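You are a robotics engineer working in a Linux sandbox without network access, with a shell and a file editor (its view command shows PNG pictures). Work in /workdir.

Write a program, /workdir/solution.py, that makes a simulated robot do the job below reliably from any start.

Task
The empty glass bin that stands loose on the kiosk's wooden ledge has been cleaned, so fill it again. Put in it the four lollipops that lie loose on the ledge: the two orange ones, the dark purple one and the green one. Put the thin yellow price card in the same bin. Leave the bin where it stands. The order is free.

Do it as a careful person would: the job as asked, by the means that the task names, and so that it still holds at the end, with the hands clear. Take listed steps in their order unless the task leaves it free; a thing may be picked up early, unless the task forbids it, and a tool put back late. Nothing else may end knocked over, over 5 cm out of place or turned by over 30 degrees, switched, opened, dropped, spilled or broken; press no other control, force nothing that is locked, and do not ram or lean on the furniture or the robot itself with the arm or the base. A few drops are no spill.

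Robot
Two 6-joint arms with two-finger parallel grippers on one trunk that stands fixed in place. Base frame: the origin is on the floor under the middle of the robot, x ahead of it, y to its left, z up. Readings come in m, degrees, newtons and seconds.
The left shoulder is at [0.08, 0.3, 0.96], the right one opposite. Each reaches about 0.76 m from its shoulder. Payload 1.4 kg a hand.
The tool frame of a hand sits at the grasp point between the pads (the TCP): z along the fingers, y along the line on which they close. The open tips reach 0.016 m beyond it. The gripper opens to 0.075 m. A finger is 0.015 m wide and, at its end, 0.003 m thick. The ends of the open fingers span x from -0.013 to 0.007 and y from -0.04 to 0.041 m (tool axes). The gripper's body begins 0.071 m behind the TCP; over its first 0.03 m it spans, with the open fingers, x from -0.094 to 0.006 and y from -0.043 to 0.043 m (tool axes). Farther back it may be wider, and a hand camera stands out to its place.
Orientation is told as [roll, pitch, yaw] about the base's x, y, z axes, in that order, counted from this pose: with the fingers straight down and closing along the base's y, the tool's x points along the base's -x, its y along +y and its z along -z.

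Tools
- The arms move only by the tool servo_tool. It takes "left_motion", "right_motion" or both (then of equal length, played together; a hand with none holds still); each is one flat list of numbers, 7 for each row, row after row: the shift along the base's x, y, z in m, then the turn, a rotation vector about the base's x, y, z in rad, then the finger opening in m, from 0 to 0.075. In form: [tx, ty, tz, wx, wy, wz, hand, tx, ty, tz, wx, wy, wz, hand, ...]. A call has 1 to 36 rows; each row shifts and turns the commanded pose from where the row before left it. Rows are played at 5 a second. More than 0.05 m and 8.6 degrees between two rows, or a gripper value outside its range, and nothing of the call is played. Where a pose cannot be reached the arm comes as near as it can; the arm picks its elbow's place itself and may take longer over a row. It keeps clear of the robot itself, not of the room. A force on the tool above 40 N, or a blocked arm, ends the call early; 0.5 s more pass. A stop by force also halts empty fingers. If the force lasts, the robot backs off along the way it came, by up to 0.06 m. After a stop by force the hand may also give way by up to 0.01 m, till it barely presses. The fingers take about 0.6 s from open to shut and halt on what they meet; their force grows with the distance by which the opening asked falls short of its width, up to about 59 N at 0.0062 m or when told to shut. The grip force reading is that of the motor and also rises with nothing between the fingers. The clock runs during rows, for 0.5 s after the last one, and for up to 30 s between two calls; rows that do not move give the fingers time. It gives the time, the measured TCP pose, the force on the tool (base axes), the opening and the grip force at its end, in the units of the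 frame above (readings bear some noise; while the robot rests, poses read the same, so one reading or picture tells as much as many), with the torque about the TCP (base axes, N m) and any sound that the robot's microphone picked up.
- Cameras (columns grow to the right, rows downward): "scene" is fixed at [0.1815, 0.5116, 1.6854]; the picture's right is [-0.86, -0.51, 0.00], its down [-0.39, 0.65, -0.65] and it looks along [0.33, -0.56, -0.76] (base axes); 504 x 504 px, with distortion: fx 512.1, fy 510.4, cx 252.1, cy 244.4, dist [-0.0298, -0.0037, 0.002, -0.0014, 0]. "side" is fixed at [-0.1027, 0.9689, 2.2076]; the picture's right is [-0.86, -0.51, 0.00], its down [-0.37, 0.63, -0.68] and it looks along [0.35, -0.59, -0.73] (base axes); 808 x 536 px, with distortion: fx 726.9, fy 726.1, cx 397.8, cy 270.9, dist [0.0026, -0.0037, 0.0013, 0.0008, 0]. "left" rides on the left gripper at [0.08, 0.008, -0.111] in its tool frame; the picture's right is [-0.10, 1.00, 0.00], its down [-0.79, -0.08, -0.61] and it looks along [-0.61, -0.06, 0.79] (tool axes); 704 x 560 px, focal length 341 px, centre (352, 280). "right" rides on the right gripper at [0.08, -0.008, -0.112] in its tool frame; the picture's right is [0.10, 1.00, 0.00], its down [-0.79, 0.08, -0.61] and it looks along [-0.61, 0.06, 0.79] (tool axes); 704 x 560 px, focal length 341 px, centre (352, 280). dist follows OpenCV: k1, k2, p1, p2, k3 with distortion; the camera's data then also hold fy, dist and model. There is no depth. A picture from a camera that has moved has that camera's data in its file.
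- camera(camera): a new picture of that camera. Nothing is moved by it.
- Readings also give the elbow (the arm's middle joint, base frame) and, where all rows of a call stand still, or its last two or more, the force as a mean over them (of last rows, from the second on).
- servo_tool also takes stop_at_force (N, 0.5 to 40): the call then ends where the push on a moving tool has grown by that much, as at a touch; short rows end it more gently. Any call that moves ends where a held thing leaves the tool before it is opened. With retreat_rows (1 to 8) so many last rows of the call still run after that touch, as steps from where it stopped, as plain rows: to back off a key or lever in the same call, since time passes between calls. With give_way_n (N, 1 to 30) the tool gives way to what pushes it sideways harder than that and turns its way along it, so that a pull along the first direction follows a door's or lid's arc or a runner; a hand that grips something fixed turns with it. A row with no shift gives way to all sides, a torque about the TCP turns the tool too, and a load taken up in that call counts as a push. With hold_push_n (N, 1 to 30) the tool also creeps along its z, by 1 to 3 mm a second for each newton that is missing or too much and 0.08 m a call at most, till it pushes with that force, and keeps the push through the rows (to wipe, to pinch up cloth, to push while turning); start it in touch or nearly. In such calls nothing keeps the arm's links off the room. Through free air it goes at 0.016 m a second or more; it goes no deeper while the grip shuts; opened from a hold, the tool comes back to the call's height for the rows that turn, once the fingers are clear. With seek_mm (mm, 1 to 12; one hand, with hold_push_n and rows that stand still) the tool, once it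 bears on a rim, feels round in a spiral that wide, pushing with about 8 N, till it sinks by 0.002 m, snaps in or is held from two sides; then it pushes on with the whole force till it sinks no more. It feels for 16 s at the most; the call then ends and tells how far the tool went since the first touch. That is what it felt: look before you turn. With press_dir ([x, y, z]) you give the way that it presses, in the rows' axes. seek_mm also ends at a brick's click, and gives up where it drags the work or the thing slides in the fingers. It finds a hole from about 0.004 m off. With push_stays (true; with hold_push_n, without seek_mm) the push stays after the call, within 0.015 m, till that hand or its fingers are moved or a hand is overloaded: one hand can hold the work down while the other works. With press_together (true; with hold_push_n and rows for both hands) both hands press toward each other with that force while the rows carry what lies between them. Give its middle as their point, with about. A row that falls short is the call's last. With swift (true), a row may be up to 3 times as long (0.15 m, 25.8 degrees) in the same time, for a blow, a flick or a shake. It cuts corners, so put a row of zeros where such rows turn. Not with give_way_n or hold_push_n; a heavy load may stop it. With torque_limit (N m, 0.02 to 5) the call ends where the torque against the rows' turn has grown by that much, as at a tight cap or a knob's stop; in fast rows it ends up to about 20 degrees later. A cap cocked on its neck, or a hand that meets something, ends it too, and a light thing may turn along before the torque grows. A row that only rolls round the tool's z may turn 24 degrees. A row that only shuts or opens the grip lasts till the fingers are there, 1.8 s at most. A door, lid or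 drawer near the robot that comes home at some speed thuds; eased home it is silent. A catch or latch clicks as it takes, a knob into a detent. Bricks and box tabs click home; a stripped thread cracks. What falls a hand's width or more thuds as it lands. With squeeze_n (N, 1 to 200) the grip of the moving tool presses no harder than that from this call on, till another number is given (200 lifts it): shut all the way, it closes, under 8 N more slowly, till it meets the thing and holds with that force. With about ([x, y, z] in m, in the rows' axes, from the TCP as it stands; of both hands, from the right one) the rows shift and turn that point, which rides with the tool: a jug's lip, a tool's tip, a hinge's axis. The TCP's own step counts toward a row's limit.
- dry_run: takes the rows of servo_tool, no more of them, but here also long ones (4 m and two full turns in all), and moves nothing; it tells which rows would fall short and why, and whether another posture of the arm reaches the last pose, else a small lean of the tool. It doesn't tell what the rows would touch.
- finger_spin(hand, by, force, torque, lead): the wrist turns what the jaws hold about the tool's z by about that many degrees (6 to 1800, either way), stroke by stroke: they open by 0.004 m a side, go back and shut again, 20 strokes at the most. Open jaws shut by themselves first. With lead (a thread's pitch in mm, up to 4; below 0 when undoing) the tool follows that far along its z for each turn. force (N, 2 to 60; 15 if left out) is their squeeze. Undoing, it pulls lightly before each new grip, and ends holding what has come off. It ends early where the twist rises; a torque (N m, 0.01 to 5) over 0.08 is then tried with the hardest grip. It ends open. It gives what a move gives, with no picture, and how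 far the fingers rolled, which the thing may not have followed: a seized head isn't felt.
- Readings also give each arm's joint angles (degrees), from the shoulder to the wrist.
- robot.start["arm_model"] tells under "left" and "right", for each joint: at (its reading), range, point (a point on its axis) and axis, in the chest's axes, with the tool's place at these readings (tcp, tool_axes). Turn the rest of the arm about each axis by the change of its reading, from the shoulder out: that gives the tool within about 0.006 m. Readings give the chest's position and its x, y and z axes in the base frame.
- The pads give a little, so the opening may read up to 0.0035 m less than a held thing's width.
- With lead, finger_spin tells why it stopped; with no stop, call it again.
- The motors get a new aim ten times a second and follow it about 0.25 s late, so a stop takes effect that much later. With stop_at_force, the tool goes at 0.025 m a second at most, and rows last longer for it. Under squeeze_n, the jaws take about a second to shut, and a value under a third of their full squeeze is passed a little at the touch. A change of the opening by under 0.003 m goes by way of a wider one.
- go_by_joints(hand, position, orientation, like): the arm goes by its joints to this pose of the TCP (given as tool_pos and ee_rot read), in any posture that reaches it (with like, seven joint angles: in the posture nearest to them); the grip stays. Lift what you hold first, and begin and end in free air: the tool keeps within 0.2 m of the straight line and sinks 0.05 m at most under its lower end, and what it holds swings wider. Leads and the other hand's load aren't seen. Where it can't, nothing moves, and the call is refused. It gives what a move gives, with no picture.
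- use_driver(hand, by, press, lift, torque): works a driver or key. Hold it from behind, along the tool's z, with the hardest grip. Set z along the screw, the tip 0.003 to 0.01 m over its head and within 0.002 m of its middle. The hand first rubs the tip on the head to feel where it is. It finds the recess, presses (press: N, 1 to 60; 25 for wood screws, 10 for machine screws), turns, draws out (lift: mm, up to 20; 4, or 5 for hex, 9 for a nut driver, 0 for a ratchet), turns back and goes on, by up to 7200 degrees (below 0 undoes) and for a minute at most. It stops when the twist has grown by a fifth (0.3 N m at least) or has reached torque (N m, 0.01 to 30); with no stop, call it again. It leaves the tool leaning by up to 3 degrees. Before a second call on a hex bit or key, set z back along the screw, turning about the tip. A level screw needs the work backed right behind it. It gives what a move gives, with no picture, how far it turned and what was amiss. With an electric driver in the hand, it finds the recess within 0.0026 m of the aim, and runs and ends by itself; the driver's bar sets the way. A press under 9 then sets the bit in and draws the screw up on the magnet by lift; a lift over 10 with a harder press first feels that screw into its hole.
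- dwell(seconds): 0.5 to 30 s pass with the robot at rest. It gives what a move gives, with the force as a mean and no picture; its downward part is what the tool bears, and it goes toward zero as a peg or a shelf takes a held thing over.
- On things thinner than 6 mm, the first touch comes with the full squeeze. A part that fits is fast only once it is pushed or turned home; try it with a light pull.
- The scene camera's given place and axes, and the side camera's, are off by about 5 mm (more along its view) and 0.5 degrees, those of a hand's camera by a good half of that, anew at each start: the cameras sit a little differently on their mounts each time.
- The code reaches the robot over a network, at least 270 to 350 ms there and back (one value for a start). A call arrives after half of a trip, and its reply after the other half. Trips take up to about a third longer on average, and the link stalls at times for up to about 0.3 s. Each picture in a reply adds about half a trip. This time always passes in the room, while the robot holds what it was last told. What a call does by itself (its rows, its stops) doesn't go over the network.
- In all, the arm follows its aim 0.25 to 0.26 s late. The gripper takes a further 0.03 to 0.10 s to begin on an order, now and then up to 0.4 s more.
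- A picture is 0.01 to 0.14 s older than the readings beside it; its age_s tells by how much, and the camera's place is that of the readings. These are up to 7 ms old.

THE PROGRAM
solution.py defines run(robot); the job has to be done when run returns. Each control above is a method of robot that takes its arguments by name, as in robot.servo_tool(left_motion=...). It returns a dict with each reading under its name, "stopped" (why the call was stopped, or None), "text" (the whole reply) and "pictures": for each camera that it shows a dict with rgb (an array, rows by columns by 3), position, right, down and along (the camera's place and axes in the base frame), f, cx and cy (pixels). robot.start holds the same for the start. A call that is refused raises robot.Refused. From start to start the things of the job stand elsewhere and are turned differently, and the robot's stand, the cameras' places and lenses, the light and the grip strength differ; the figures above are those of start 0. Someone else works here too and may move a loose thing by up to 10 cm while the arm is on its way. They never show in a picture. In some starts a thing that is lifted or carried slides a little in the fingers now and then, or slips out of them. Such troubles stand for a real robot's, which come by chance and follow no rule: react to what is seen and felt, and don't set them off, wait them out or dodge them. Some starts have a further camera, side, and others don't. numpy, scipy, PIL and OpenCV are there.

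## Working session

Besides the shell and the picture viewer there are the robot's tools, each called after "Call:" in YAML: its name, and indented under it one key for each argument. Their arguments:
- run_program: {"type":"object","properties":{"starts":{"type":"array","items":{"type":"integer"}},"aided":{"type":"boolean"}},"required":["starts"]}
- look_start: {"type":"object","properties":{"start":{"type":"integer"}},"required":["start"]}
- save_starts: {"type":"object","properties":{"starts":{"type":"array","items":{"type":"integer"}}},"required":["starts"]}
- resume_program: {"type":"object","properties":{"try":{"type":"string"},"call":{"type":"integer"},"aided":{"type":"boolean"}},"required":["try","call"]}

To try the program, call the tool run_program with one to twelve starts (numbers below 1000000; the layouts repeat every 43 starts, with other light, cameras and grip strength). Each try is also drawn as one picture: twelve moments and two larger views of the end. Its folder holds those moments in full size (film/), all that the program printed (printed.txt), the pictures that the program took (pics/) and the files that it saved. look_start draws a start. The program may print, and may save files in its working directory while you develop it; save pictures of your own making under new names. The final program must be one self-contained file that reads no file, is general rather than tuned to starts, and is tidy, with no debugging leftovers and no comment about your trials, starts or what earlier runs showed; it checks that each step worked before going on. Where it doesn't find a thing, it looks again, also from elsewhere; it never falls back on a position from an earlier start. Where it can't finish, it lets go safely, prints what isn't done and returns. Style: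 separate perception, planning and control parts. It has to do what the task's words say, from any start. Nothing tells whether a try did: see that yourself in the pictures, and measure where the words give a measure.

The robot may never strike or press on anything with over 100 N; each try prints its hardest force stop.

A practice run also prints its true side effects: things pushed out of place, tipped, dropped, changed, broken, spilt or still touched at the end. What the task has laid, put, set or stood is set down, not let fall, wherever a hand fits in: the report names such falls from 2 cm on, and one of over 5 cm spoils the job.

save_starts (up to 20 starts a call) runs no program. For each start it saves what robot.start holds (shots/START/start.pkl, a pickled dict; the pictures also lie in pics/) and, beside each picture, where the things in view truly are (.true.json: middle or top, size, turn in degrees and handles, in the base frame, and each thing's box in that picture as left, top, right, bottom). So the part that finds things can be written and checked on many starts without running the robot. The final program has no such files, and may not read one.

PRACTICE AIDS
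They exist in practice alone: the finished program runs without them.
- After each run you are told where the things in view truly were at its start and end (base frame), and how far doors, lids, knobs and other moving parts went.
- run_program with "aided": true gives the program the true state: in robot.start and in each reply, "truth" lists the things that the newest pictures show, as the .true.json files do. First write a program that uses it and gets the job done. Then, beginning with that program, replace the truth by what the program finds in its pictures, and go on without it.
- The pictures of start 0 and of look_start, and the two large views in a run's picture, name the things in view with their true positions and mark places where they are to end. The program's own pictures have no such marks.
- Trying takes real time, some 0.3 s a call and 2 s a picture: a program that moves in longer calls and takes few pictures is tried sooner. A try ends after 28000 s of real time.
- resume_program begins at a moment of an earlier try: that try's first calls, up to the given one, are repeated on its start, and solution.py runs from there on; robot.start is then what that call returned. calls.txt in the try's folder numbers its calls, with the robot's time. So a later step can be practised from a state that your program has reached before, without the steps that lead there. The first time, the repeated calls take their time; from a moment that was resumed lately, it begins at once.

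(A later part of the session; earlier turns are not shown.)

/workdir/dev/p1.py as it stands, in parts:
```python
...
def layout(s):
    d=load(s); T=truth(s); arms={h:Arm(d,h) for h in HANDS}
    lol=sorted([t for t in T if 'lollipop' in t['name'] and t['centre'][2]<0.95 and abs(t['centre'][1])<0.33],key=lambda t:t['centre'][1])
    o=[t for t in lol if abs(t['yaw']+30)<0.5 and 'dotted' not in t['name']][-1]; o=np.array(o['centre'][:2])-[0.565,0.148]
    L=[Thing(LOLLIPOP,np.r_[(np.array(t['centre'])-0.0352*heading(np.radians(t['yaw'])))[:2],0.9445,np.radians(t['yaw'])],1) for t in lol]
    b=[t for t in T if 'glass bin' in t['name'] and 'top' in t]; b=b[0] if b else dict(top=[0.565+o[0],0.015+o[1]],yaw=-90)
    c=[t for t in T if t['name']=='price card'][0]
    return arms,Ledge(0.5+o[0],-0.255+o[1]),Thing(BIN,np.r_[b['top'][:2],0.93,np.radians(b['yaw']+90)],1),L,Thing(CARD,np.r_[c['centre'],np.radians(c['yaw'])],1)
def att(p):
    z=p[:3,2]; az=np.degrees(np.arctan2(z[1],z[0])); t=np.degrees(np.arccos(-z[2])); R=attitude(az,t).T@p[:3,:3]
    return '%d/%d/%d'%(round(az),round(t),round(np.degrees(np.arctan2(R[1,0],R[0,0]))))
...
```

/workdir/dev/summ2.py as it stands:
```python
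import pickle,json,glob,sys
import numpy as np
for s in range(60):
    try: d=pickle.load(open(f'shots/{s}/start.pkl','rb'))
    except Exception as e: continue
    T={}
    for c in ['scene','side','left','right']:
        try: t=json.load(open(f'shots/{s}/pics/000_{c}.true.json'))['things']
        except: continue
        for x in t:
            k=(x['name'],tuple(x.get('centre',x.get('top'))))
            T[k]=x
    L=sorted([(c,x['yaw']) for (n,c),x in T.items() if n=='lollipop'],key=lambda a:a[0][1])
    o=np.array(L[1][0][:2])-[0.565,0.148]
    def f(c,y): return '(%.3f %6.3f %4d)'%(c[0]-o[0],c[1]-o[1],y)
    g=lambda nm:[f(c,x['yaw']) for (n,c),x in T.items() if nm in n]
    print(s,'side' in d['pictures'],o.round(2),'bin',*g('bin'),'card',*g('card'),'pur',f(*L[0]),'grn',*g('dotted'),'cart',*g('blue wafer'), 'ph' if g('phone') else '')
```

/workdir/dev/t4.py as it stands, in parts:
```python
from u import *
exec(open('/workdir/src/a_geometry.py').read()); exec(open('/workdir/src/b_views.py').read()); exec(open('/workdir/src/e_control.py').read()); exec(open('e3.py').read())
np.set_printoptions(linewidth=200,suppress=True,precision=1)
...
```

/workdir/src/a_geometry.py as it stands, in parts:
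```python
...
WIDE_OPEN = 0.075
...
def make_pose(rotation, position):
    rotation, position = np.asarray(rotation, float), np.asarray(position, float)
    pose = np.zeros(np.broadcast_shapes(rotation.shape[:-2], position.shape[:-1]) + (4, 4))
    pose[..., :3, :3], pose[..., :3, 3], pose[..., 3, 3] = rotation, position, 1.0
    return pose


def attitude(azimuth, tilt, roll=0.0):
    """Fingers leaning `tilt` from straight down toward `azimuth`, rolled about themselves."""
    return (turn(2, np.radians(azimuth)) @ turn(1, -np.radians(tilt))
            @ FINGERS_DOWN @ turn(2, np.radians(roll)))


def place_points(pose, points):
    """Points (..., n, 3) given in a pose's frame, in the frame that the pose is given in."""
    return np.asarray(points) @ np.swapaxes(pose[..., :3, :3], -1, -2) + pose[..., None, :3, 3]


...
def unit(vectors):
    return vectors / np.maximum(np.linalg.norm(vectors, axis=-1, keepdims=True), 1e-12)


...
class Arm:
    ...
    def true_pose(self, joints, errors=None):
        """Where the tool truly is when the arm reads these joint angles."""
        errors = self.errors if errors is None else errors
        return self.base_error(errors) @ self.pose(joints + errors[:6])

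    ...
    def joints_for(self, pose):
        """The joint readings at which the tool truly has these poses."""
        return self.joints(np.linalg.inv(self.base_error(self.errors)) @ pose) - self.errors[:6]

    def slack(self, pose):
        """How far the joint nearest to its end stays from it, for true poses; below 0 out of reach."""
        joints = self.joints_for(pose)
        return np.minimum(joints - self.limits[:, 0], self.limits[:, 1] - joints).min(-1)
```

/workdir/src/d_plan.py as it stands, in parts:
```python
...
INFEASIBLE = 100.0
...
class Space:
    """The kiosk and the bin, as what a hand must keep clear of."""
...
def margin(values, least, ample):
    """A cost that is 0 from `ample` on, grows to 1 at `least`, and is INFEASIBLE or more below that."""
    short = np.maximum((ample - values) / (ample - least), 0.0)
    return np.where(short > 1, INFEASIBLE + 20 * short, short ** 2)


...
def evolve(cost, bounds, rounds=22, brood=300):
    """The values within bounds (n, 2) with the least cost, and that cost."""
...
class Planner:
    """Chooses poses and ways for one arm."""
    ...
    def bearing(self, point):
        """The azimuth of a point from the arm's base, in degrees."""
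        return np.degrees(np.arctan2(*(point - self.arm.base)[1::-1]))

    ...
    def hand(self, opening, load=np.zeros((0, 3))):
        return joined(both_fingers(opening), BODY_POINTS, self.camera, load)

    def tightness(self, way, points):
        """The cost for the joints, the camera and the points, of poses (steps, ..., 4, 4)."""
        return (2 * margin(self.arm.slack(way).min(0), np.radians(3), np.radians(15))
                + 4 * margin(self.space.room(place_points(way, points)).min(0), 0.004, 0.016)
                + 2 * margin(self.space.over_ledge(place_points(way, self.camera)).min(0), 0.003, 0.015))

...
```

```bash
cd /workdir; cat src/d_plan.py; cat dev/u.py dev/rec.py dev/e3.py dev/p1.py
```

```text
# ======================================================================================
# Planning
# ======================================================================================

TRAVEL_HEIGHT = LEDGE_TOP + 0.095
BALL_GRIP = np.array([-0.001, 0.0, 0.007])
BALL_RELEASE = 0.036
INFEASIBLE = 100.0


def box_points(*ranges):
    return grid(*[np.linspace(low, high, 3) for low, high in ranges])


FINGER_EDGES = np.vstack([np.linspace(FINGER[a], FINGER[b], count)
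                          for a, b, count in [(0, 4, 12), (2, 5, 12), (1, 7, 10), (3, 8, 14), (5, 8, 8)]])
BODY_POINTS = np.vstack([box_points((-0.094, 0.008), (-0.052, 0.052), (-0.100, -0.065))] + [
    0.04 * heading(np.arange(6) * np.pi / 3) + [-0.044, 0.0, z] for z in (-0.13, -0.19)])
CAMERA_POINTS = np.vstack([box_points((0.075, 0.101), (-0.013, 0.013), (-0.135, -0.110)),
                           grid(np.linspace(0.01, 0.07, 7), [-0.007, 0.007], [-0.116])])
LOLLIPOP_POINTS = np.vstack([HEAD_RADIUS * unit(grid(*[[-1.0, 0.0, 1.0]] * 3)),
                             np.outer(np.linspace(0.02, STICK_LENGTH + 0.002, 8), STICK_AXIS)])
CARD_POINTS = np.vstack([outline(CARD_SIZE, 0.0), grid(*np.outer(CARD_SIZE, [-0.5, 0.0, 0.5]), [0.0])])


def both_fingers(opening):
    """Points (..., n, 3) that outline the fingers in the tool frame, for openings (...)."""
    points = FINGER_EDGES + np.multiply.outer(opening, [[0.0, 0.5, 0.0]])
    return np.concatenate([points, points * [1.0, -1.0, 1.0]], -2)


def joined(*point_sets):
    """Several sets of points (..., n, 3) as one."""
    batch = np.broadcast_shapes(*[points.shape[:-2] for points in point_sets])
    return np.concatenate([np.broadcast_to(points, batch + points.shape[-2:]) for points in point_sets], -2)


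def in_frame(frame, points):
    return (points - frame[..., None, :3, 3]) @ frame[..., :3, :3]


def corner_distance(first, second):
    """The distance from a corner, given how far a point lies beyond each of its two faces."""
    return np.hypot(np.maximum(first, 0), np.maximum(second, 0)) + np.minimum(np.maximum(first, second), 0)


def stick_distance(points, frame):
    """The least distance of points (..., n, 3) from a lollipop's stick and collar."""
    local = in_frame(frame, points)
    along = np.clip(local @ STICK_AXIS, 0.016, STICK_LENGTH)
    gaps = np.linalg.norm(local - along[..., None] * STICK_AXIS, axis=-1)
    return (gaps - np.where(along < 0.029, 0.005, 0.002)).min(-1)


def lollipop_distance(points, lollipops):
    """The least distance of points (..., n, 3) from any of the lollipops."""
    least = np.ones(points.shape[:-2])
    for thing in lollipops:
        head = np.linalg.norm(points - thing.position, axis=-1).min(-1) - HEAD_RADIUS
        least = np.minimum(least, np.minimum(head, stick_distance(points, thing.frame)))
    return least


class Space:
    """The kiosk and the bin, as what a hand must keep clear of."""

    FITTINGS = np.array([
        [(0.005, 0.30), (-0.40, 0.004), (-0.02, 0.074)],   # the wafer cartons
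        [(0.030, 0.40), (-0.40, -0.075), (0.00, 0.600)],   # the right glass tower
        [(0.020, 0.40), (0.660, 1.100), (0.00, 0.600)],    # the left glass tower
        [(0.030, 0.20), (0.510, 0.700), (-0.02, 0.008)],   # keys and papers
        [(0.212, 0.50), (-0.40, 1.100), (-0.10, 0.022)],   # goods behind the ledge
        [(0.214, 0.50), (-0.40, 1.100), (0.116, 0.134)],   # the glass shelf
        [(0.240, 0.50), (-0.40, 1.100), (0.116, 0.600)]])  # goods on the shelf

    def __init__(self, ledge, bin_):
        self.ledge, self.bin = ledge, bin_
        self.boxes = np.float32(self.FITTINGS + np.array([ledge.front, ledge.right_end, LEDGE_TOP])[:, None])

    def over_ledge(self, points):
        """The least distance of points (..., n, 3) from the ledge's board."""
        return corner_distance(np.abs(points[..., 0] - self.ledge.front - LEDGE_DEPTH / 2) - LEDGE_DEPTH / 2,
                               np.abs(points[..., 2] - LEDGE_TOP + LEDGE_THICKNESS / 2) - LEDGE_THICKNESS / 2).min(-1)

    def inside_walls(self, points):
        """How far each point lies inside the bin's walls, seen from above."""
        local = np.abs(in_frame(self.bin.frame, points))
        return np.minimum(BIN_OUTER[0] / 2 - local[..., 0], BIN_OUTER[1] / 2 - local[..., 1]) - BIN_WALL

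    def room(self, points):
        """The least distance of points (..., n, 3) from the bin's walls and the kiosk's fittings."""
        sideways = np.abs(self.inside_walls(points) + BIN_WALL / 2) - BIN_WALL / 2
        least = corner_distance(sideways, points[..., 2] - LEDGE_TOP - BIN_HEIGHT).min(-1)
        axes = np.moveaxis(points, -1, 0).astype(np.float32, order="C")
        for box in self.boxes:
            gaps = [np.maximum(low - values, values - high) for values, (low, high) in zip(axes, box)]
            least = np.minimum(least, np.maximum(np.maximum(gaps[0], gaps[1]), gaps[2]).min(-1))
        return least


def margin(values, least, ample):
    """A cost that is 0 from `ample` on, grows to 1 at `least`, and is INFEASIBLE or more below that."""
    short = np.maximum((ample - values) / (ample - least), 0.0)
    return np.where(short > 1, INFEASIBLE + 20 * short, short ** 2)


def shortfall(values, ample):
    """A cost that is 0 from `ample` on and 1 at 0, and goes on growing."""
    return np.maximum(1 - values / ample, 0.0)


def evolve(cost, bounds, rounds=22, brood=300):
    """The values within bounds (n, 2) with the least cost, and that cost."""
    random = np.random.default_rng(0)
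    low, high = np.transpose(bounds)
    values = random.uniform(low, high, (6 * brood, len(low)))
    costs = cost(values)
    for spread in np.geomspace(0.22, 0.02, rounds):
        best = np.argsort(costs)[:brood // 6]
        parents = values[random.choice(best, (2, brood))]
        children = np.where(random.random(parents[0].shape) < 0.1, parents[1], parents[0])
        children += spread * (high - low) * random.normal(size=children.shape) * (random.random(children.shape) < 0.5)
        values = np.vstack([values[best], np.clip(children, low, high)])
        costs = np.concatenate([costs[best], cost(values[len(best):])])
    return values[costs.argmin()], costs.min()


@dataclass
class Approach:
    """Poses at a thing, with the poses in free air from which the hand goes straight to them."""
    pose: np.ndarray
    above: np.ndarray
    opening: np.ndarray
    cost: np.ndarray

    def way(self):
        """Poses along the way, the first at the thing."""
        return shifted(self.pose, np.multiply.outer([0.0, 0.15, 0.35, 0.65, 1.0], (self.above - self.pose)[..., :3, 3]))


def approach_to(pose, lean, opening):
    """An approach from the travel height that leans by so much from above toward the hand's back."""
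    rise = np.maximum(TRAVEL_HEIGHT - pose[..., 2, 3], 0.03)
    shift = rise[..., None] * (UP - np.asarray(lean)[..., None] * unit(pose[..., :3, 2] * [1, 1, 0]))
    return Approach(pose, shifted(pose, shift), opening, 0.3 * lean)


class Planner:
    """Chooses poses and ways for one arm."""

    def __init__(self, arm, space):
        self.arm, self.space = arm, space
        self.camera = CAMERA_POINTS + [0.0, 0.009 * SIDE[arm.hand], 0.0]

    def bearing(self, point):
        """The azimuth of a point from the arm's base, in degrees."""
        return np.degrees(np.arctan2(*(point - self.arm.base)[1::-1]))

    def attitudes(self, point):
        """Bounds for azimuth, tilt, roll and lean at a point."""
        return [self.bearing(point) + np.array([-75.0, 75.0]), (10.0, 70.0), (-40.0, 40.0), (0.0, 1.3)]

    def hand(self, opening, load=np.zeros((0, 3))):
        return joined(both_fingers(opening), BODY_POINTS, self.camera, load)

    def tightness(self, way, points):
        """The cost for the joints, the camera and the points, of poses (steps, ..., 4, 4)."""
        return (2 * margin(self.arm.slack(way).min(0), np.radians(3), np.radians(15))
                + 4 * margin(self.space.room(place_points(way, points)).min(0), 0.004, 0.016)
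                + 2 * margin(self.space.over_ledge(place_points(way, self.camera)).min(0), 0.003, 0.015))

    def route(self, start, goal, points):
        """Poses through which the hand gets from one pose in free air to another, or None."""
        def room(poses):
            placed = place_points(poses, points)
            return min(self.space.room(placed).min(), self.space.over_ledge(placed).min())

        wanted = min(0.015, room(np.array([start, goal])) - 0.002)
        for back, up in [(0.0, 0.0), (0.0, 0.02), (0.02, 0.02), (0.04, 0.04), (0.08, 0.04), (0.13, 0.05), (0.2, 0.05)]:
            first, second = (shifted(pose, up * UP - back * heading(np.radians(self.bearing(pose[:3, 3]))))
                             for pose in (start, goal))
            for poses in ([first, goal], [second, goal], [first, second, goal]):
                path = joint_path(self.arm, self.arm.joints_for(np.array([start] + poses)), 0.012)
                if self.arm.slack(np.array(poses[:-1])).min() > -0.03 and room(self.arm.true_pose(path)) > wanted:
                    return poses
        return None

    def take_ball(self, values, lollipop, others):
        """Taking a lollipop by its head, for rows of (azimuth, tilt, roll, lean, opening)."""
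        azimuth, tilt, roll, lean, opening = values.T
        axes = attitude(azimuth, tilt, roll)
        pose = make_pose(axes, lollipop.position - axes @ BALL_GRIP)
        lift = np.maximum(LEDGE_TOP + 0.0025 - place_points(pose, both_fingers(opening))[..., 2].min(-1), 0.0)
        take = approach_to(shifted(pose, lift[..., None] * UP), lean, opening)
        fingers = place_points(take.way()[:2], both_fingers(opening))
        shut = place_points(take.pose, both_fingers(2 * HEAD_RADIUS))
        stick = np.minimum(stick_distance(fingers, lollipop.frame).min(0), stick_distance(shut, lollipop.frame))
        take.cost = (take.cost + self.tightness(take.way(), self.hand(opening)) + tilt / 60
                     + 3 * margin(-lift, -0.004, 0.0) + 3 * margin(stick, -0.001, 0.005)
                     + 1.5 * margin(opening, 0.037, 0.052) + shortfall(lollipop_distance(fingers, others).min(0), 0.004))
        return take

    def put_ball(self, values, held, filled):
        """Laying a held lollipop in the bin, for rows of (azimuth, tilt, roll, lean, x, y, gap below it)."""
        azimuth, tilt, roll, lean, x, y, gap = values.T
        head = place_points(self.space.bin.frame, np.stack([x, y, BIN_FLOOR + HEAD_RADIUS + gap], -1)[..., None, :])
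        axes = attitude(azimuth, tilt, roll)
        put = approach_to(make_pose(axes, (head - held[..., None, :3, 3] @ np.swapaxes(axes, -1, -2))[..., 0, :]),
                          lean, BALL_RELEASE)
        load = place_points(held, LOLLIPOP_POINTS)
        laid = place_points(put.pose, load)
        low = joined(laid, place_points(put.pose, both_fingers(BALL_RELEASE)))
        fall = np.maximum(gap, gap + 0.4 * (laid[..., -1, 2] - head[..., 0, 2]) + 0.005)
        crowding = shortfall(lollipop_distance(low, filled), 0.005)
        put.cost = (put.cost + self.tightness(put.way(), self.hand(BALL_RELEASE, load))
                    + margin(self.space.inside_walls(laid).min(-1), 0.002, 0.010)
                    + margin(low[..., 2].min(-1) - LEDGE_TOP - BIN_FLOOR, 0.001, 0.005)
                    + 4 * margin(-fall, -0.042, 0.0) + 300 * np.maximum(fall - 0.014, 0.0) + 0.8 * crowding)
        return put

    def bin_bounds(self):
        free = BIN_OUTER / 2 - BIN_WALL - HEAD_RADIUS
        return self.attitudes(self.space.bin.position) + [(-free[0], free[0]), (-free[1], free[1]), (0.0, 0.04)]

    def lollipop_to_bin(self, lollipop, others, filled):
        """The best approaches for taking a lollipop and for laying it in the bin."""
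        def both(values):
            take = self.take_ball(values[..., :5], lollipop, others)
            return take, self.put_ball(values[..., 5:], np.linalg.inv(take.pose) @ lollipop.frame, filled)

        bounds = self.attitudes(lollipop.position) + [(0.038, 0.052)] + self.bin_bounds()
        return both(evolve(lambda values: sum(step.cost for step in both(values)), bounds)[0])
import pickle,json,cv2,numpy as np
def load(s): return pickle.load(open(f'/workdir/shots/{s}/start.pkl','rb'))
def truth(s):
    T={}
    for c in ['scene','side','left','right']:
        try: t=json.load(open(f'/workdir/shots/{s}/pics/000_{c}.true.json'))['things']
        except: continue
        for x in t:
            T[(x['name'],tuple(x.get('centre',x.get('top'))))]=x
    return list(T.values())
def project(p,P):
    P=np.asarray(P,float)
    d=P-np.asarray(p['position'])
    z=d@np.asarray(p['along']); x=d@np.asarray(p['right'])/z; y=d@np.asarray(p['down'])/z
    if p.get('dist') is not None:
        k1,k2,p1,p2,k3=p['dist']; r2=x*x+y*y
        k=1+k1*r2+k2*r2*r2+k3*r2**3
        x,y=x*k+2*p1*x*y+p2*(r2+2*x*x), y*k+p1*(r2+2*y*y)+2*p2*x*y
    return np.stack([p['cx']+p['f']*x,p['cy']+p.get('fy',p['f'])*y],-1)
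def top(p,z=0.93,x0=0.42,x1=0.82,y0=-0.42,y1=0.42,res=0.001):
    X,Y=np.meshgrid(np.arange(x1,x0,-res),np.arange(y1,y0,-res),indexing='ij')
    uv=project(p,np.stack([X,Y,np.full_like(X,z)],-1)).astype(np.float32)
    return cv2.remap(p['rgb'],uv[...,0],uv[...,1],cv2.INTER_CUBIC)
def save(n,im): cv2.imwrite('/workdir/v/'+n,np.ascontiguousarray(im[...,::-1]))
def box_edges(c,sx,sy,z0,z1,yaw):
    a=np.radians(yaw); R=np.array([[np.cos(a),-np.sin(a)],[np.sin(a),np.cos(a)]])
    q=np.array([[1,1],[-1,1],[-1,-1],[1,-1]])*[sx/2,sy/2]@R.T+np.array(c[:2])
    lo=np.c_[q,np.full(4,z0)]; hi=np.c_[q,np.full(4,z1)]
    return [(lo[i],lo[(i+1)%4]) for i in range(4)]+[(hi[i],hi[(i+1)%4]) for i in range(4)]+[(lo[i],hi[i]) for i in range(4)]
def draw_edges(im,p,E,col,k=1,off=(0,0)):
    for a,b in E:
        P=np.linspace(a,b,12)
        if ((P-p['position'])@p['along']).min()<0.01: continue
        uv=(project(p,P)-off+0.5)*k-0.5
        cv2.polylines(im,[(uv*16).astype(np.int32)],False,col,1,cv2.LINE_AA,4)
def runlog(d): return pickle.load(open(f'/workdir/runs/{d}/log.pkl','rb'))
import glob,os
def src(*names):
    g={}
    for f in sorted(glob.glob('/workdir/src/*.py')):
        if not names or os.path.basename(f)[0] in names: exec(compile(open(f).read(),f,'exec'),sys.modules['__main__'].__dict__)
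import sys
def rec(d):
    """start, log, notes with pictures put back"""
    st,log,notes=pickle.load(open(f'/workdir/runs/{d}/rec.pkl','rb'))
    files=sorted(glob.glob(f'/workdir/runs/{d}/pics/*.png'),key=lambda f:int(os.path.basename(f).split('_')[0]))
    pics=[(c,p) for n,kw,r in log for c,p in r['pictures'].items()]
    for (c,p),f in zip(pics,files[len(files)-len(pics):]):
        assert f.endswith(c+'.png'),(f,c)
        p['rgb']=cv2.imread(f)[...,::-1].copy(); p['file']=f
    return st,log,notes
def montage(ims,cols,scale=1.0):
    ims=[cv2.resize(i,None,fx=scale,fy=scale,interpolation=cv2.INTER_AREA) if scale!=1 else i for i in ims]
    h=max(i.shape[0] for i in ims); w=max(i.shape[1] for i in ims)
    out=np.zeros((h*((len(ims)+cols-1)//cols),w*cols,3),np.uint8)
    for k,i in enumerate(ims): out[k//cols*h:k//cols*h+i.shape[0],k%cols*w:k%cols*w+i.shape[1]]=i
    return out


import pickle
class Rec:
    """development recorder"""
    def __init__(s,robot): s.r=robot; s.start=robot.start; s.Refused=robot.Refused; s.log=[]; s.notes=[]
    def __getattr__(s,name):
        def call(**kw):
            r=getattr(s.r,name)(**kw)
            c=dict(r); c['pictures']={k:{a:b for a,b in p.items() if a!='rgb'} for k,p in r.get('pictures',{}).items()}
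            s.log.append((name,kw,c)); return r
        return call
    def save(s):
        st=dict(s.start); st['pictures']={k:{a:b for a,b in p.items() if a!='rgb'} for k,p in st['pictures'].items()}
        pickle.dump((st,s.log,s.notes),open('rec.pkl','wb'))
def run(robot):
    r=Rec(robot)
    try: main(r)
    finally: r.save()

def side_pose(hand, x, y, z, inward, tilt, roll=0.0):
    s = SIDE[hand]
    return make_pose(attitude(-s * inward, tilt, s * roll), [x, s * y, z])
PARK=(0.32,0.30,1.03,0,8)
SURVEY=[(0.41,0.22,1.085,10,20,0),(0.48,0.17,1.10,0,33,0),(0.50,0.13,1.09,10,33,65),(0.44,0.04,1.09,30,33,0),
        (0.52,0.07,1.10,25,38,-70),(0.52,0.12,1.09,35,52,10),(0.38,0.15,1.07,-5,60,0),(0.35,0.19,1.05,5,85,-85)]
def hover(arm,p,z):
    d=np.array(p[:2])-arm.base[:2]; az=np.degrees(np.arctan2(d[1],d[0])); u=d/np.linalg.norm(d)
    for back in (0.02,0.04,0.06,0.08,0.1):
        for tilt in range(10,56,5):
            P=make_pose(attitude(az,tilt),[*(np.array(p[:2])-back*u),z])
            if arm.slack(P)>np.radians(4): return P
def main(robot):
    rig=Rig(robot); views=[]
    for h in HANDS: rig.move(h,side_pose(h,*PARK))
    T=robot.camera(camera='scene')['truth']
    for h in HANDS:
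        for p in SURVEY:
            rig.move(h,side_pose(h,*p)); views.append(rig.look(h))
        rig.move(h,side_pose(h,*PARK))
    c=Calibration(rig.arms,views); print(round(c.solve(),2))
    robot.notes.append({h:rig.arms[h].errors for h in HANDS})
    if isinstance(T,dict): T=T['things']
    for h in HANDS:
        for t in T:
            p=t.get('centre',t.get('top'))
            if ('lollipop' in t['name'] or 'card' in t['name']) and p[1]*SIDE[h]>0 and abs(p[1])<0.33 or 'glass bin' in t['name']:
                P=hover(rig.arms[h],p,1.05)
                if P is not None: rig.move(h,P); rig.look(h)
        rig.move(h,side_pose(h,*PARK))
from u import *
import time
src()
np.set_printoptions(linewidth=200,suppress=True,precision=3)
def layout(s):
    d=load(s); T=truth(s); arms={h:Arm(d,h) for h in HANDS}
    lol=sorted([t for t in T if 'lollipop' in t['name'] and t['centre'][2]<0.95 and abs(t['centre'][1])<0.33],key=lambda t:t['centre'][1])
    o=[t for t in lol if abs(t['yaw']+30)<0.5 and 'dotted' not in t['name']][-1]; o=np.array(o['centre'][:2])-[0.565,0.148]
    L=[Thing(LOLLIPOP,np.r_[(np.array(t['centre'])-0.0352*heading(np.radians(t['yaw'])))[:2],0.9445,np.radians(t['yaw'])],1) for t in lol]
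    b=[t for t in T if 'glass bin' in t['name'] and 'top' in t]; b=b[0] if b else dict(top=[0.565+o[0],0.015+o[1]],yaw=-90)
    c=[t for t in T if t['name']=='price card'][0]
    return arms,Ledge(0.5+o[0],-0.255+o[1]),Thing(BIN,np.r_[b['top'][:2],0.93,np.radians(b['yaw']+90)],1),L,Thing(CARD,np.r_[c['centre'],np.radians(c['yaw'])],1)
def att(p):
    z=p[:3,2]; az=np.degrees(np.arctan2(z[1],z[0])); t=np.degrees(np.arccos(-z[2])); R=attitude(az,t).T@p[:3,:3]
    return '%d/%d/%d'%(round(az),round(t),round(np.degrees(np.arctan2(R[1,0],R[0,0]))))
if __name__=='__main__':
  for s in map(int,sys.argv[1:]):
    arms,ledge,b,L,card=layout(s); sp=Space(ledge,b); filled=[]; out=''; t0=time.time()
    while L:
        l=min(L,key=lambda l:l.position[0]); L.remove(l); h='left' if l.position[1]>b.position[1] else 'right'
        P=Planner(arms[h],sp); r=P.lollipop_to_bin(l,L,filled)
        
        f=r[1].pose@np.linalg.inv(r[0].pose)@l.frame; filled.append(Thing(LOLLIPOP,np.r_[f[:2,3],0.9485,np.arctan2(f[1,0],f[0,0])],1))
        out+=f' | {h[0]} {att(r[0].pose)} {r[0].cost:.1f}>{att(r[1].pose)} {r[1].cost:.1f} d{(f[2,3]-0.9485)*1e3:.0f}'
    print(s,out,'%.0fs'%(time.time()-t0),flush=True)
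```

View /workdir/start0/pics/000_scene.png

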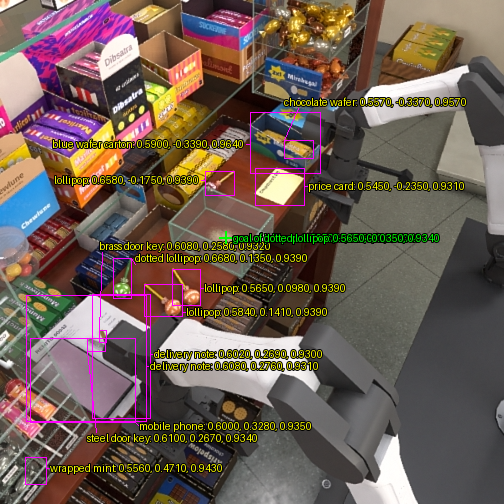

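```bash
cd /workdir; ls runs; cat dev/cache.py dev/t10.py dev/t7.py; python dev/summ2.py | head -50
```

```text
004_start1
005_start0
005_start13
005_start2
005_start8
006_start0
006_start10
006_start12
006_start2
006_start22
006_start25
006_start26
006_start3
006_start4
006_start5
006_start6
006_start8
from u import *
src()
def things(T):
    out={'lol':[]}
    for t in T:
        n=t['name']
        if n=='price card': out['card']=t
        elif 'glass bin' in n and 'top' in t and abs(t['top'][1])<0.25 and t['top'][2]<0.95: out['bin']=t
        elif 'lollipop' in n and abs(t['centre'][1])<0.33 and t['centre'][2]<0.96: out['lol'].append(t)
    return out
def build(d):
    st,log,notes=rec(d); arms={h:Arm(st,h) for h in HANDS}; V=[]; last=st; tr={}
    for n,kw,r in log:
        for c,p in r['pictures'].items():
            if c in HANDS: V.append(View(p,arms[c],last[c+'_opening'])); V[-1].file=p['file']
        if n!='camera': last=r
        t=things(r.get('truth',[]))
        if len(t['lol'])==4: tr['lol']=sorted(t['lol'],key=lambda t:t['centre'][1])
        for k in ('card','bin'):
            if k in t: tr[k]=t[k]
    return st,arms,V,tr
def cached(d):
    st,arms,V,tr=build(d); f=f'/workdir/runs/{d}/cal.pkl'
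    if not os.path.exists(f):
        Calibration(arms,V[:16]).solve()
        pickle.dump(([arms[h].errors for h in HANDS],[v.wobble for v in V]),open(f,'wb'))
    e,w=pickle.load(open(f,'rb'))
    for h,x in zip(HANDS,e): arms[h].errors=x
    for v,x in zip(V,w): v.wobble=x; v.locate()
    return st,arms,V,tr
RUNS=[f'006_start{s}' for s in (0,2,3,4,5,6,8,10,12,22,25,26)]
def head(t): return np.array([*(np.array(t['centre'])-0.0352*heading(np.radians(t['yaw'])))[:2],0.9445])
exec(open('t7.py').read().split("if __name__")[0])
def levelled(d):
    st,arms,V,tr=cached(d); T=truth_of(tr); f=f'/workdir/runs/{d}/lev.pkl'
    if not os.path.exists(f):
        b=find(BIN,V[:16],np.array([[0.42,-0.2],[0.76,0.2]]),free_height=True)[0]
        L=measure_ledge(arms,V[:16],b); pickle.dump((arms['left'].levelling,L.front,L.right_end,b.position-T['bin'][0][:3]),open(f,'wb'))
    G,fr,re,off=pickle.load(open(f,'rb')); off[2]=0
    for a in arms.values(): a.levelling=G
    for v in V: v.locate()
    return st,arms,V,{k:[t+np.r_[off,0] for t in v] for k,v in T.items()},Ledge(fr,re),off
if __name__=='__main__':
  for d in RUNS:
    t0=time.time(); st,arms,V,T,L,off=levelled(d); s=''; E=[]
    o=np.round((T['orange'][0][:2]-off[:2]-[0.5345,0.1656])/0.05)*0.05
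    for sh in SH:
        ls=sh.least_score; sh.least_score=0; F=find(sh,V[:16],L.area); sh.least_score=ls
        n=len(T[sh.name]); s+=f' {sh.name[:3]} '+' '.join('%.2f'%f.score for f in F[:n])+'|'+' '.join('%.2f(%.2f,%.2f)'%(f.score,*(f.position[:2]-o)) for f in F[n:n+1])
        for t in T[sh.name]:
            f=min(F[:n],key=lambda f:np.linalg.norm(f.position-t[:3])); p=np.pi*sh.half_turns
            E.append(np.r_[(f.position-t[:3])[:2]*1e3,np.degrees((f.place[3]-t[3]+p/2)%p-p/2)])
    print(d[4:],s,'%.0fs'%(time.time()-t0)); print('    front %.4f end %.4f'%(L.front-off[0]-o[0],L.right_end-off[1]-o[1]),*E)
exec(open('cache.py').read())
import time
np.set_printoptions(linewidth=200,suppress=True,precision=1)
def truth_of(tr):
    L=tr['lol']; g=[t for t in L if 'dotted' in t['name']][0]
    T={'purple':[L[0]],'green':[g],'orange':[t for t in L[1:] if t is not g]}
    T={k:[np.r_[head(t),np.radians(t['yaw'])] for t in v] for k,v in T.items()}
    T['card']=[np.r_[tr['card']['centre'],np.radians(tr['card']['yaw'])]]
    T['bin']=[np.r_[tr['bin']['top'][:2],0.93,np.radians(tr['bin']['yaw']+90)]]
    T['lollipop']=T['orange']+T['green']+T['purple']
    return T
SH=[BIN,CARD,LOLLIPOP]
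if __name__=='__main__':
  for d in RUNS:
    st,arms,V,tr=cached(d); T=truth_of(tr); t0=time.time(); A=[];B=[];s=''; Y=[]
    for sh in SH:
        ls=sh.least_score; sh.least_score=0; F=find(sh,V[:16],free_height=True); sh.least_score=ls
        n=len(T[sh.name]); s+=f' {sh.name[:3]} '+' '.join('%.2f'%f.score for f in F[:n])+'|'+' '.join('%.2f'%f.score for f in F[n:n+1])
        for t in T[sh.name]:
            f=min(F[:n],key=lambda f:np.linalg.norm(f.position-t[:3])); A.append(f.position); B.append(t[:3]); p=np.pi*sh.half_turns
            Y.append(np.degrees((f.place[3]-t[3]+p/2)%p-p/2))
    A,B=np.array(A),np.array(B); Q=Rotation.align_vectors(B-B.mean(0),A-A.mean(0))[0]; e=Q.apply(A-A.mean(0))-(B-B.mean(0))
    print(d[4:],s,'%.0fs'%(time.time()-t0),(A-B).mean(0)*1e3,np.degrees(Q.as_rotvec())); print('    ',*(e*1e3),np.array(Y))
0 True [ 0.   -0.05] bin (0.565  0.015  -90) card (0.545 -0.185  -90) pur (0.658 -0.125  -93) grn (0.668  0.185  -60) cart (0.590 -0.289  -94) ph
1 True [0. 0.] bin (0.568  0.011   90) card (0.545 -0.185  -90) pur (0.621 -0.156 -104) grn (0.676  0.144  -80) cart (0.590 -0.289  -94) ph
2 True [-0.05  0.  ] bin card (0.532 -0.181  -98) pur (0.616 -0.184  -74) grn (0.655  0.135   -2) cart (0.590 -0.289  -94) ph
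3 True [0. 0.] bin (0.565  0.015  -90) card (0.583 -0.199 -178) pur (0.627 -0.098  -17) grn (0.661  0.200    0) cart (0.590 -0.289  -94) 
4 True [-0.05 -0.05] bin (0.587  0.003  -72) card (0.545 -0.185  -90) pur (0.628 -0.133  140) grn (0.677  0.185  -95) cart (0.590 -0.289  -94) ph
5 True [0. 0.] bin (0.588  0.003   -5) card (0.545 -0.185  -90) pur (0.611 -0.191  -79) grn (0.659  0.209  -17) cart (0.590 -0.289  -94) ph
6 True [0. 0.] bin (0.626  0.034   91) card (0.545 -0.185  -90) pur (0.556 -0.084  -16) grn (0.661  0.200    0) cart (0.590 -0.289  -94) ph
7 True [-0.05  0.05] bin (0.565  0.015  -90) card (0.548 -0.171   90) pur (0.623 -0.123  108) grn (0.658  0.137  -30) cart (0.590 -0.289  -94) 
8 True [0.05 0.  ] bin (0.584 -0.002   72) card (0.542 -0.166   86) pur (0.635 -0.190  -74) grn (0.633  0.232   16) cart (0.590 -0.289  -94) 
9 True [0. 0.] bin (0.580  0.013 -105) card (0.581 -0.191  164) pur (0.667 -0.132  -88) grn (0.661  0.200    0) cart (0.590 -0.289  -94) ph
10 True [0. 0.] bin (0.560  0.019   90) card (0.535 -0.121  -77) pur (0.588 -0.214  172) grn (0.661  0.200    0) cart (0.590 -0.289  -94) 
11 True [0. 0.] bin (0.568 -0.007   87) card (0.545 -0.185  -90) pur (0.636 -0.141  -11) grn (0.662  0.175  -25) cart (0.590 -0.289  -94) ph
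12 True [0.05 0.05] bin (0.565  0.015  -90) card (0.562 -0.196   11) pur (0.576 -0.090  160) grn (0.676  0.171   96) cart (0.590 -0.289  -94) 
13 True [0. 0.] bin (0.565  0.015  -90) card (0.545 -0.185  -90) pur (0.613 -0.093  -16) grn (0.661  0.200    0) cart (0.590 -0.289  -94) ph
14 True [-0.05  0.  ] bin (0.565  0.015  -90) card (0.545 -0.185  -90) pur (0.631 -0.141  -80) grn (0.661  0.200    0) cart (0.590 -0.289  -94) 
15 True [0. 0.] bin (0.565  0.015  -90) card (0.537 -0.142  100) pur (0.639 -0.159  -65) grn (0.661  0.200    0) cart (0.590 -0.289  -94) 
16 True [0. 0.] bin (0.610  0.022   87) card (0.545 -0.185  -90) pur (0.611 -0.181  -82) grn (0.656  0.251    8) cart (0.590 -0.289  -94) ph
17 True [0. 0.] bin (0.582 -0.004   80) card (0.542 -0.160  -86) pur (0.618 -0.183 -104) grn (0.661  0.200    0) cart (0.590 -0.289  -94) ph
18 True [0. 0.] bin (0.565  0.015  -90) card (0.537 -0.168  102) pur (0.661 -0.164  -94) grn (0.668  0.127  -75) cart (0.590 -0.289  -94) ph
19 True [0. 0.] bin (0.594  0.013  -93) card (0.545 -0.185  -90) pur (0.634 -0.162  149) grn (0.660  0.141  -35) cart (0.590 -0.289  -94) ph
20 True [-0.05 -0.05] bin (0.583 -0.006  -85) card (0.545 -0.185  -90) pur (0.627 -0.145 -120) grn (0.659  0.150    8) cart (0.590 -0.289  -94) ph
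21 True [0. 0.] bin (0.594  0.003   84) card (0.528 -0.133   95) pur (0.610 -0.152  -90) grn (0.661  0.200    0) cart (0.590 -0.289  -94) 
22 True [0.05 0.05] bin (0.591 -0.005  176) card (0.574 -0.188  178) pur (0.593 -0.118   -2) grn (0.658  0.161   43) cart (0.590 -0.289  -94) 
23 True [0.   0.05] bin (0.593  0.026   94) card (0.545 -0.185  -90) pur (0.641 -0.148   86) grn (0.656  0.241   22) cart ph
24 True [-0.05 -0.05] bin (0.565  0.015  -90) card (0.545 -0.185  -90) pur (0.623 -0.112 -100) grn (0.661  0.200    0) cart (0.590 -0.289  -94) ph
25 True [ 0.05 -0.05] bin (0.563  0.032   91) card (0.545 -0.185  -90) pur (0.587 -0.111  173) grn (0.654  0.209   -3) cart (0.590 -0.289  -94) ph
26 True [0.05 0.05] bin (0.565  0.015  -90) card (0.540 -0.175  -96) pur (0.607 -0.087   13) grn (0.672  0.097  -69) cart (0.590 -0.289  -94) 
27 True [-0.05  0.  ] bin (0.571  0.026  -83) card (0.545 -0.185  -90) pur (0.644 -0.160  -94) grn (0.661  0.200    0) cart (0.590 -0.289  -94) ph
28 True [ 0.05 -0.05] bin (0.604 -0.004   89) card (0.536 -0.166   83) pur (0.626 -0.134  -84) grn (0.660  0.196   -9) cart (0.590 -0.289  -94) ph
29 True [0. 0.] bin (0.563  0.002  -99) card (0.533 -0.163 -102) pur (0.640 -0.127  -41) grn (0.661  0.200    0) cart (0.590 -0.289  -94) 
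30 True [-0.05 -0.05] bin (0.565  0.015  -90) card (0.545 -0.185  -90) pur (0.639 -0.149 -131) grn (0.661  0.200    0) cart (0.590 -0.289  -94) ph
31 True [0.05 0.  ] bin (0.578  0.008  -93) card (0.548 -0.177 -178) pur (0.591 -0.096   18) grn (0.657  0.147   12) cart (0.590 -0.289  -94) 
32 True [-0.05  0.  ] bin (0.570  0.020   89) card (0.545 -0.185  -90) pur (0.627 -0.174  107) grn (0.669  0.178   94) cart (0.590 -0.289  -94) 
33 True [0.   0.05] bin (0.579  0.016    1) card (0.545 -0.185  -90) pur (0.647 -0.153   73) grn (0.654  0.202    2) cart ph
34 True [ 0.05 -0.05] bin (0.592 -0.017  -97) card (0.545 -0.185  -90) pur (0.610 -0.152  -90) grn (0.661  0.200    0) cart (0.590 -0.289  -94) ph
35 True [0. 0.] bin (0.584 -0.019   -6) card (0.545 -0.185  -90) pur (0.628 -0.166  116) grn (0.655  0.222   28) cart (0.590 -0.289  -94) ph
36 True [0. 0.] bin (0.584  0.008  103) card (0.545 -0.185  -90) pur (0.606 -0.111    9) grn (0.661  0.200    0) cart (0.590 -0.289  -94) ph
37 True [-0.05 -0.05] bin (0.574  0.005  175) card (0.545 -0.185  -90) pur (0.612 -0.145   74) grn (0.657  0.151  -12) cart (0.590 -0.289  -94) ph
38 True [0. 0.] bin (0.565  0.015  -90) card (0.535 -0.168 -108) pur (0.631 -0.177  120) grn (0.661  0.200    0) cart (0.590 -0.289  -94) ph
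39 True [ 0.   -0.05] bin (0.558  0.008  -10) card (0.545 -0.185  -90) pur (0.645 -0.190 -103) grn (0.674  0.172  -83) cart (0.590 -0.289  -94) ph
40 True [-0.05  0.  ] bin (0.577  0.011   82) card (0.545 -0.185  -90) pur (0.650 -0.180  108) grn (0.674  0.151  -76) cart (0.590 -0.289  -94) 
41 True [-0.05 -0.05] bin (0.566  0.010 -100) card (0.545 -0.185  -90) pur (0.668 -0.165   85) grn (0.661  0.200    0) cart (0.590 -0.289  -94) ph
42 True [-0.05  0.  ] bin (0.591  0.006  -86) card (0.545 -0.185  -90) pur (0.645 -0.119  123) grn (0.672  0.193   68) cart (0.590 -0.289  -94) 
43 True [ 0.   -0.05] bin (0.565  0.015  -90) card (0.545 -0.185  -90) pur (0.658 -0.125  -93) grn (0.668  0.185  -60) cart (0.590 -0.289  -94) ph
44 True [0. 0.] bin (0.568  0.011   90) card (0.545 -0.185  -90) pur (0.621 -0.156 -104) grn (0.676  0.144  -80) cart (0.590 -0.289  -94) 
45 True [-0.05  0.  ] bin (0.565  0.015  -90) card (0.532 -0.181  -98) pur (0.616 -0.184  -74) grn (0.655  0.135   -2) cart (0.590 -0.289  -94) 
46 True [0. 0.] bin (0.565  0.015  -90) card (0.583 -0.199 -178) pur (0.627 -0.098  -17) grn (0.661  0.200    0) cart (0.590 -0.289  -94) 
47 True [-0.05 -0.05] bin card (0.545 -0.185  -90) pur (0.628 -0.133  140) grn (0.677  0.185  -95) cart (0.590 -0.289  -94) ph
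48 True [0. 0.] bin (0.588  0.003   -5) card (0.545 -0.185  -90) pur (0.611 -0.191  -79) grn (0.659  0.209  -17) cart (0.590 -0.289  -94) ph
49 True [0. 0.] bin (0.626  0.034   91) card (0.545 -0.185  -90) pur (0.556 -0.084  -16) grn (0.661  0.200    0) cart (0.590 -0.289  -94) Exception ignored on flushing sys.stdout:
BrokenPipeError: [Errno 32] Broken pipe
```

```bash
cd /workdir; python - <<'E'
import re
p='src/d_plan.py'; s=open(p).read()
s=s.replace('''    """A cost that is 0 from `ample` on, grows to 1 at `least`, and is INFEASIBLE or more below that."""
    short = np.maximum((ample - values) / (ample - least), 0.0)
    return np.where(short > 1, INFEASIBLE + 20 * short, short ** 2)''','''    """A cost that is 0 from `ample` on, grows to 1 at `least`, and rises steeply below that."""
    short = np.maximum((ample - values) / (ample - least), 0.0)
    return np.where(short > 1, 25 * short - 24, short ** 2)''')
s=s.replace("INFEASIBLE = 100.0\n","")
open(p,'w').write(s)
p='src/a_geometry.py'; s=open(p).read()
s=s.replace('''        joints = self.joints_for(pose)
        return np.minimum(joints - self.limits[:, 0], self.limits[:, 1] - joints).min(-1)''','''        joints = self.joints_for(pose)
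        missing = np.linalg.norm((self.true_pose(joints) - pose)[..., :3, 3], axis=-1)
        return np.minimum(joints - self.limits[:, 0], self.limits[:, 1] - joints).min(-1) - 10 * missing''')
open(p,'w').write(s)
E
cd dev; export OMP_NUM_THREADS=1; (python p1.py 0 6 8 12 22 > /tmp/a.txt &  python p1.py 25 26 28 34 5 > /tmp/b.txt; wait); cat /tmp/a.txt /tmp/b.txt
```

```text
0  | l -59/32/7 2.0>-17/39/-10 1.4 d13 | l -36/41/3 0.8>-17/39/-13 3.5 d14 | l -37/46/4 2.1>-6/43/-7 4.1 d16 | r 41/52/-8 4.6>27/42/39 3.0 d13 26s
6  | r 6/62/5 1.3>16/52/9 4.6 d18 | l -23/49/0 2.8>-19/43/-16 3.1 d17 | l -2/55/3 1.0>-10/45/-4 3.8 d15 | l -10/45/4 0.8>-8/43/-6 3.9 d14 26s
8  | l -3/54/0 3.5>-16/49/1 2.2 d15 | l -22/47/-4 1.3>-40/48/-15 4.6 d14 | l 36/54/-7 3.6>-22/50/-1 4.3 d14 | r 8/58/-2 3.0>37/57/5 8.1 d29 28s
12  | l -22/40/-2 2.6>-17/38/-12 0.9 d14 | l -33/39/0 0.8>-15/37/-11 3.2 d14 | r 9/63/6 1.9>38/63/-18 8.2 d29 | l -24/55/14 8.7>-4/49/-25 7.9 d31 30s
22  | l 32/63/-7 3.2>-5/49/-2 3.4 d19 | l 9/67/0 1.1>-29/46/-17 6.6 d23 | r 24/68/10 3.9>48/59/33 12.7 d37 | l -18/50/9 4.4>-10/52/-13 7.7 d29 31s
25  | l -11/60/3 3.2>-3/50/-2 3.6 d18 | l -36/43/2 1.1>-12/47/-8 5.3 d19 | l 16/59/-6 1.6>1/51/0 5.6 d18 | r 9/56/1 1.0>29/53/-24 1.9 d14 26s
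26  | l -21/41/-1 2.4>-11/38/-9 0.9 d13 | l -34/40/2 0.9>-6/39/-9 3.2 d14 | r 40/70/9 1.9>17/57/9 6.4 d22 | l -27/52/8 4.6>-2/39/-18 5.5 d21 25s
28  | l -57/50/10 3.9>-18/59/-8 9.1 d27 | l -36/63/9 1.8>-22/61/-7 9.5 d32 | r 23/54/14 8.0>6/56/39 9.4 d31 | l -7/60/4 1.8>-17/60/-8 10.1 d33 29s
34  | l -25/65/-2 3.2>-24/59/-6 8.9 d27 | l -36/58/5 1.4>-27/57/-10 9.3 d30 | r 15/61/10 6.2>50/53/0 5.9 d16 | l -15/55/6 1.6>-29/57/-12 9.5 d31 30s
5  | l 3/42/3 3.3>-40/44/14 4.0 d17 | l 14/53/-4 1.9>-30/41/-11 3.8 d17 | r 10/31/2 1.6>26/51/18 4.1 d22 | l 15/54/-4 3.6>-31/40/-18 5.4 d21 30s
```

```bash
cd /workdir; python - <<'E'
p='src/d_plan.py'; s=open(p).read()
s=s.replace('''    def take_ball(self, values''','''    def viewpoint(self, target, rolls):
        """A pose in free air from which the hand's camera looks down on a point, as steeply as it can."""
        def looking(values):
            azimuth, tilt, roll, distance = values.T
            axes = attitude(azimuth, tilt, roll)
            sight = axes @ LINE_OF_SIGHT
            pose = make_pose(axes, target - distance[..., None] * sight - axes @ self.arm.mount[:3, 3])
            height = place_points(pose, self.hand(WIDE_OPEN))[..., 2].min(-1) - LEDGE_TOP - BIN_HEIGHT
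            return pose, (0.2 * self.tightness(pose[None], self.hand(WIDE_OPEN)) + margin(height, 0.01, 0.025)
                          + 3 * sight[..., 2] + 8 * distance)

        bounds = [self.bearing(target) + np.array([-40.0, 40.0]), (5.0, 70.0), rolls, (0.19, 0.32)]
        return looking(evolve(lambda values: looking(values)[1], bounds, rounds=10, brood=100)[0])[0]

    def take_ball(self, values''')
s=s.replace('''BALL_RELEASE = 0.036
''','''BALL_RELEASE = 0.036
LINE_OF_SIGHT = unit(np.array([-0.2, 0.0, 1.0]))
''')
open(p,'w').write(s)
E
cat > dev/p2.py <<'E'
exec(open('p1.py').read().split("if __name__")[0])
for s in map(int,sys.argv[1:]):
    arms,ledge,b,L,card=layout(s); sp=Space(ledge,b); t0=time.time()
    for h,ys in (('left',(0.33,0.42,0.50)),('right',(0.06,0.15,0.24))):
        P=Planner(arms[h],sp)
        for y in ys:
          out=''
          for rolls in ((-15,15),(50,90),(-90,-50)):
            t=np.array([ledge.front+0.10,ledge.right_end+y,0.94]); p=P.viewpoint(t,rolls); c=(p@arms[h].mount)[:3,3]; d=t-c
            out+=' | %s %s el %.0f d %.2f sl %.0f'%(att(p),p[:3,3],np.degrees(np.arcsin(-d[2]/np.linalg.norm(d))),np.linalg.norm(d),np.degrees(arms[h].slack(p)))
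          print(s,h[0],y,out)
    print(time.time()-t0)
E
cd dev; OMP_NUM_THREADS=1 python p2.py 1 12 28
```

```text
1 l 0.33  | -28/40/3 [0.568 0.081 1.037] el 39 d 0.21 sl 13 | -43/25/90 [0.535 0.091 1.05 ] el 63 d 0.24 sl 13 | -7/26/-90 [0.559 0.114 1.051] el 62 d 0.24 sl 13
1 l 0.42  | -16/36/0 [0.577 0.164 1.036] el 42 d 0.21 sl 14 | -32/22/90 [0.538 0.165 1.049] el 65 d 0.24 sl 13 | 5/24/-89 [0.557 0.195 1.05 ] el 64 d 0.23 sl 13
1 l 0.5  | -18/33/15 [0.571 0.236 1.041] el 46 d 0.21 sl 14 | -26/21/90 [0.541 0.236 1.048] el 66 d 0.23 sl 13 | 14/22/-90 [0.556 0.27  1.049] el 65 d 0.23 sl 13
1 r 0.06  | 15/36/0 [ 0.581 -0.192  1.035] el 43 d 0.20 sl 13 | -14/23/86 [ 0.557 -0.22   1.049] el 64 d 0.23 sl 12 | 21/22/-90 [ 0.538 -0.182  1.049] el 65 d 0.24 sl 14
1 r 0.15  | 29/38/-10 [ 0.566 -0.108  1.04 ] el 41 d 0.21 sl 14 | 3/25/90 [ 0.559 -0.142  1.05 ] el 63 d 0.23 sl 12 | 40/24/-90 [ 0.535 -0.115  1.049] el 64 d 0.24 sl 13
1 r 0.24  | 30/44/0 [ 0.563 -0.028  1.036] el 35 d 0.21 sl 14 | 9/29/90 [ 0.551 -0.056  1.052] el 59 d 0.24 sl 14 | 43/28/-90 [ 0.529 -0.037  1.052] el 60 d 0.25 sl 14
2.2292237281799316
12 l 0.33  | -16/44/0 [0.611 0.128 1.035] el 34 d 0.21 sl 13 | -37/28/90 [0.577 0.141 1.052] el 60 d 0.25 sl 12 | -2/31/-90 [0.593 0.159 1.055] el 57 d 0.25 sl 15
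12 l 0.42  | -11/42/0 [0.616 0.213 1.035] el 37 d 0.21 sl 14 | -27/26/90 [0.58  0.214 1.05 ] el 62 d 0.24 sl 13 | 10/28/-90 [0.595 0.239 1.053] el 60 d 0.24 sl 15
12 l 0.5  | -5/41/2 [0.617 0.288 1.036] el 38 d 0.21 sl 14 | -13/26/90 [0.582 0.278 1.051] el 62 d 0.24 sl 15 | 19/27/-90 [0.595 0.312 1.051] el 61 d 0.24 sl 14
12 r 0.06  | 20/44/0 [ 0.615 -0.149  1.034] el 35 d 0.21 sl 13 | -7/30/87 [ 0.592 -0.171  1.053] el 58 d 0.24 sl 13 | 27/28/-90 [ 0.575 -0.147  1.052] el 60 d 0.25 sl 15
12 r 0.15  | 26/48/0 [ 0.606 -0.068  1.035] el 31 d 0.21 sl 14 | 3/33/90 [ 0.587 -0.092  1.054] el 55 d 0.25 sl 13 | 38/31/-90 [ 0.569 -0.078  1.054] el 57 d 0.25 sl 14
12 r 0.24  | 31/53/0 [0.595 0.01  1.034] el 26 d 0.22 sl 13 | 12/38/90 [ 0.576 -0.012  1.057] el 50 d 0.26 sl 14 | 47/36/-90 [ 0.564 -0.013  1.056] el 52 d 0.27 sl 14
2.3097174167633057
28 l 0.33  | -27/49/-1 [0.601 0.041 1.034] el 30 d 0.22 sl 14 | -43/33/90 [0.569 0.06  1.055] el 56 d 0.26 sl 13 | -7/35/-90 [0.583 0.064 1.056] el 53 d 0.25 sl 14
28 l 0.42  | -21/45/0 [0.61  0.121 1.035] el 34 d 0.21 sl 13 | -36/28/90 [0.575 0.131 1.053] el 60 d 0.25 sl 14 | -3/31/-90 [0.593 0.15  1.054] el 57 d 0.24 sl 13
28 l 0.5  | -14/42/0 [0.615 0.195 1.036] el 36 d 0.21 sl 14 | -28/26/90 [0.579 0.196 1.051] el 62 d 0.24 sl 13 | 6/28/-90 [0.596 0.222 1.053] el 60 d 0.24 sl 13
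28 r 0.06  | 7/42/0 [ 0.619 -0.241  1.036] el 37 d 0.21 sl 13 | -14/27/90 [ 0.595 -0.267  1.052] el 61 d 0.24 sl 13 | 24/25/-90 [ 0.581 -0.239  1.051] el 62 d 0.24 sl 13
28 r 0.15  | 16/44/0 [ 0.615 -0.157  1.035] el 35 d 0.21 sl 14 | -5/29/90 [ 0.593 -0.184  1.053] el 59 d 0.24 sl 14 | 32/27/-90 [ 0.577 -0.163  1.053] el 61 d 0.25 sl 14
28 r 0.24  | 23/47/0 [ 0.608 -0.075  1.034] el 31 d 0.21 sl 14 | 2/33/90 [ 0.587 -0.1    1.055] el 56 d 0.25 sl 13 | 42/30/-90 [ 0.573 -0.091  1.053] el 58 d 0.25 sl 12
2.422086715698242
```

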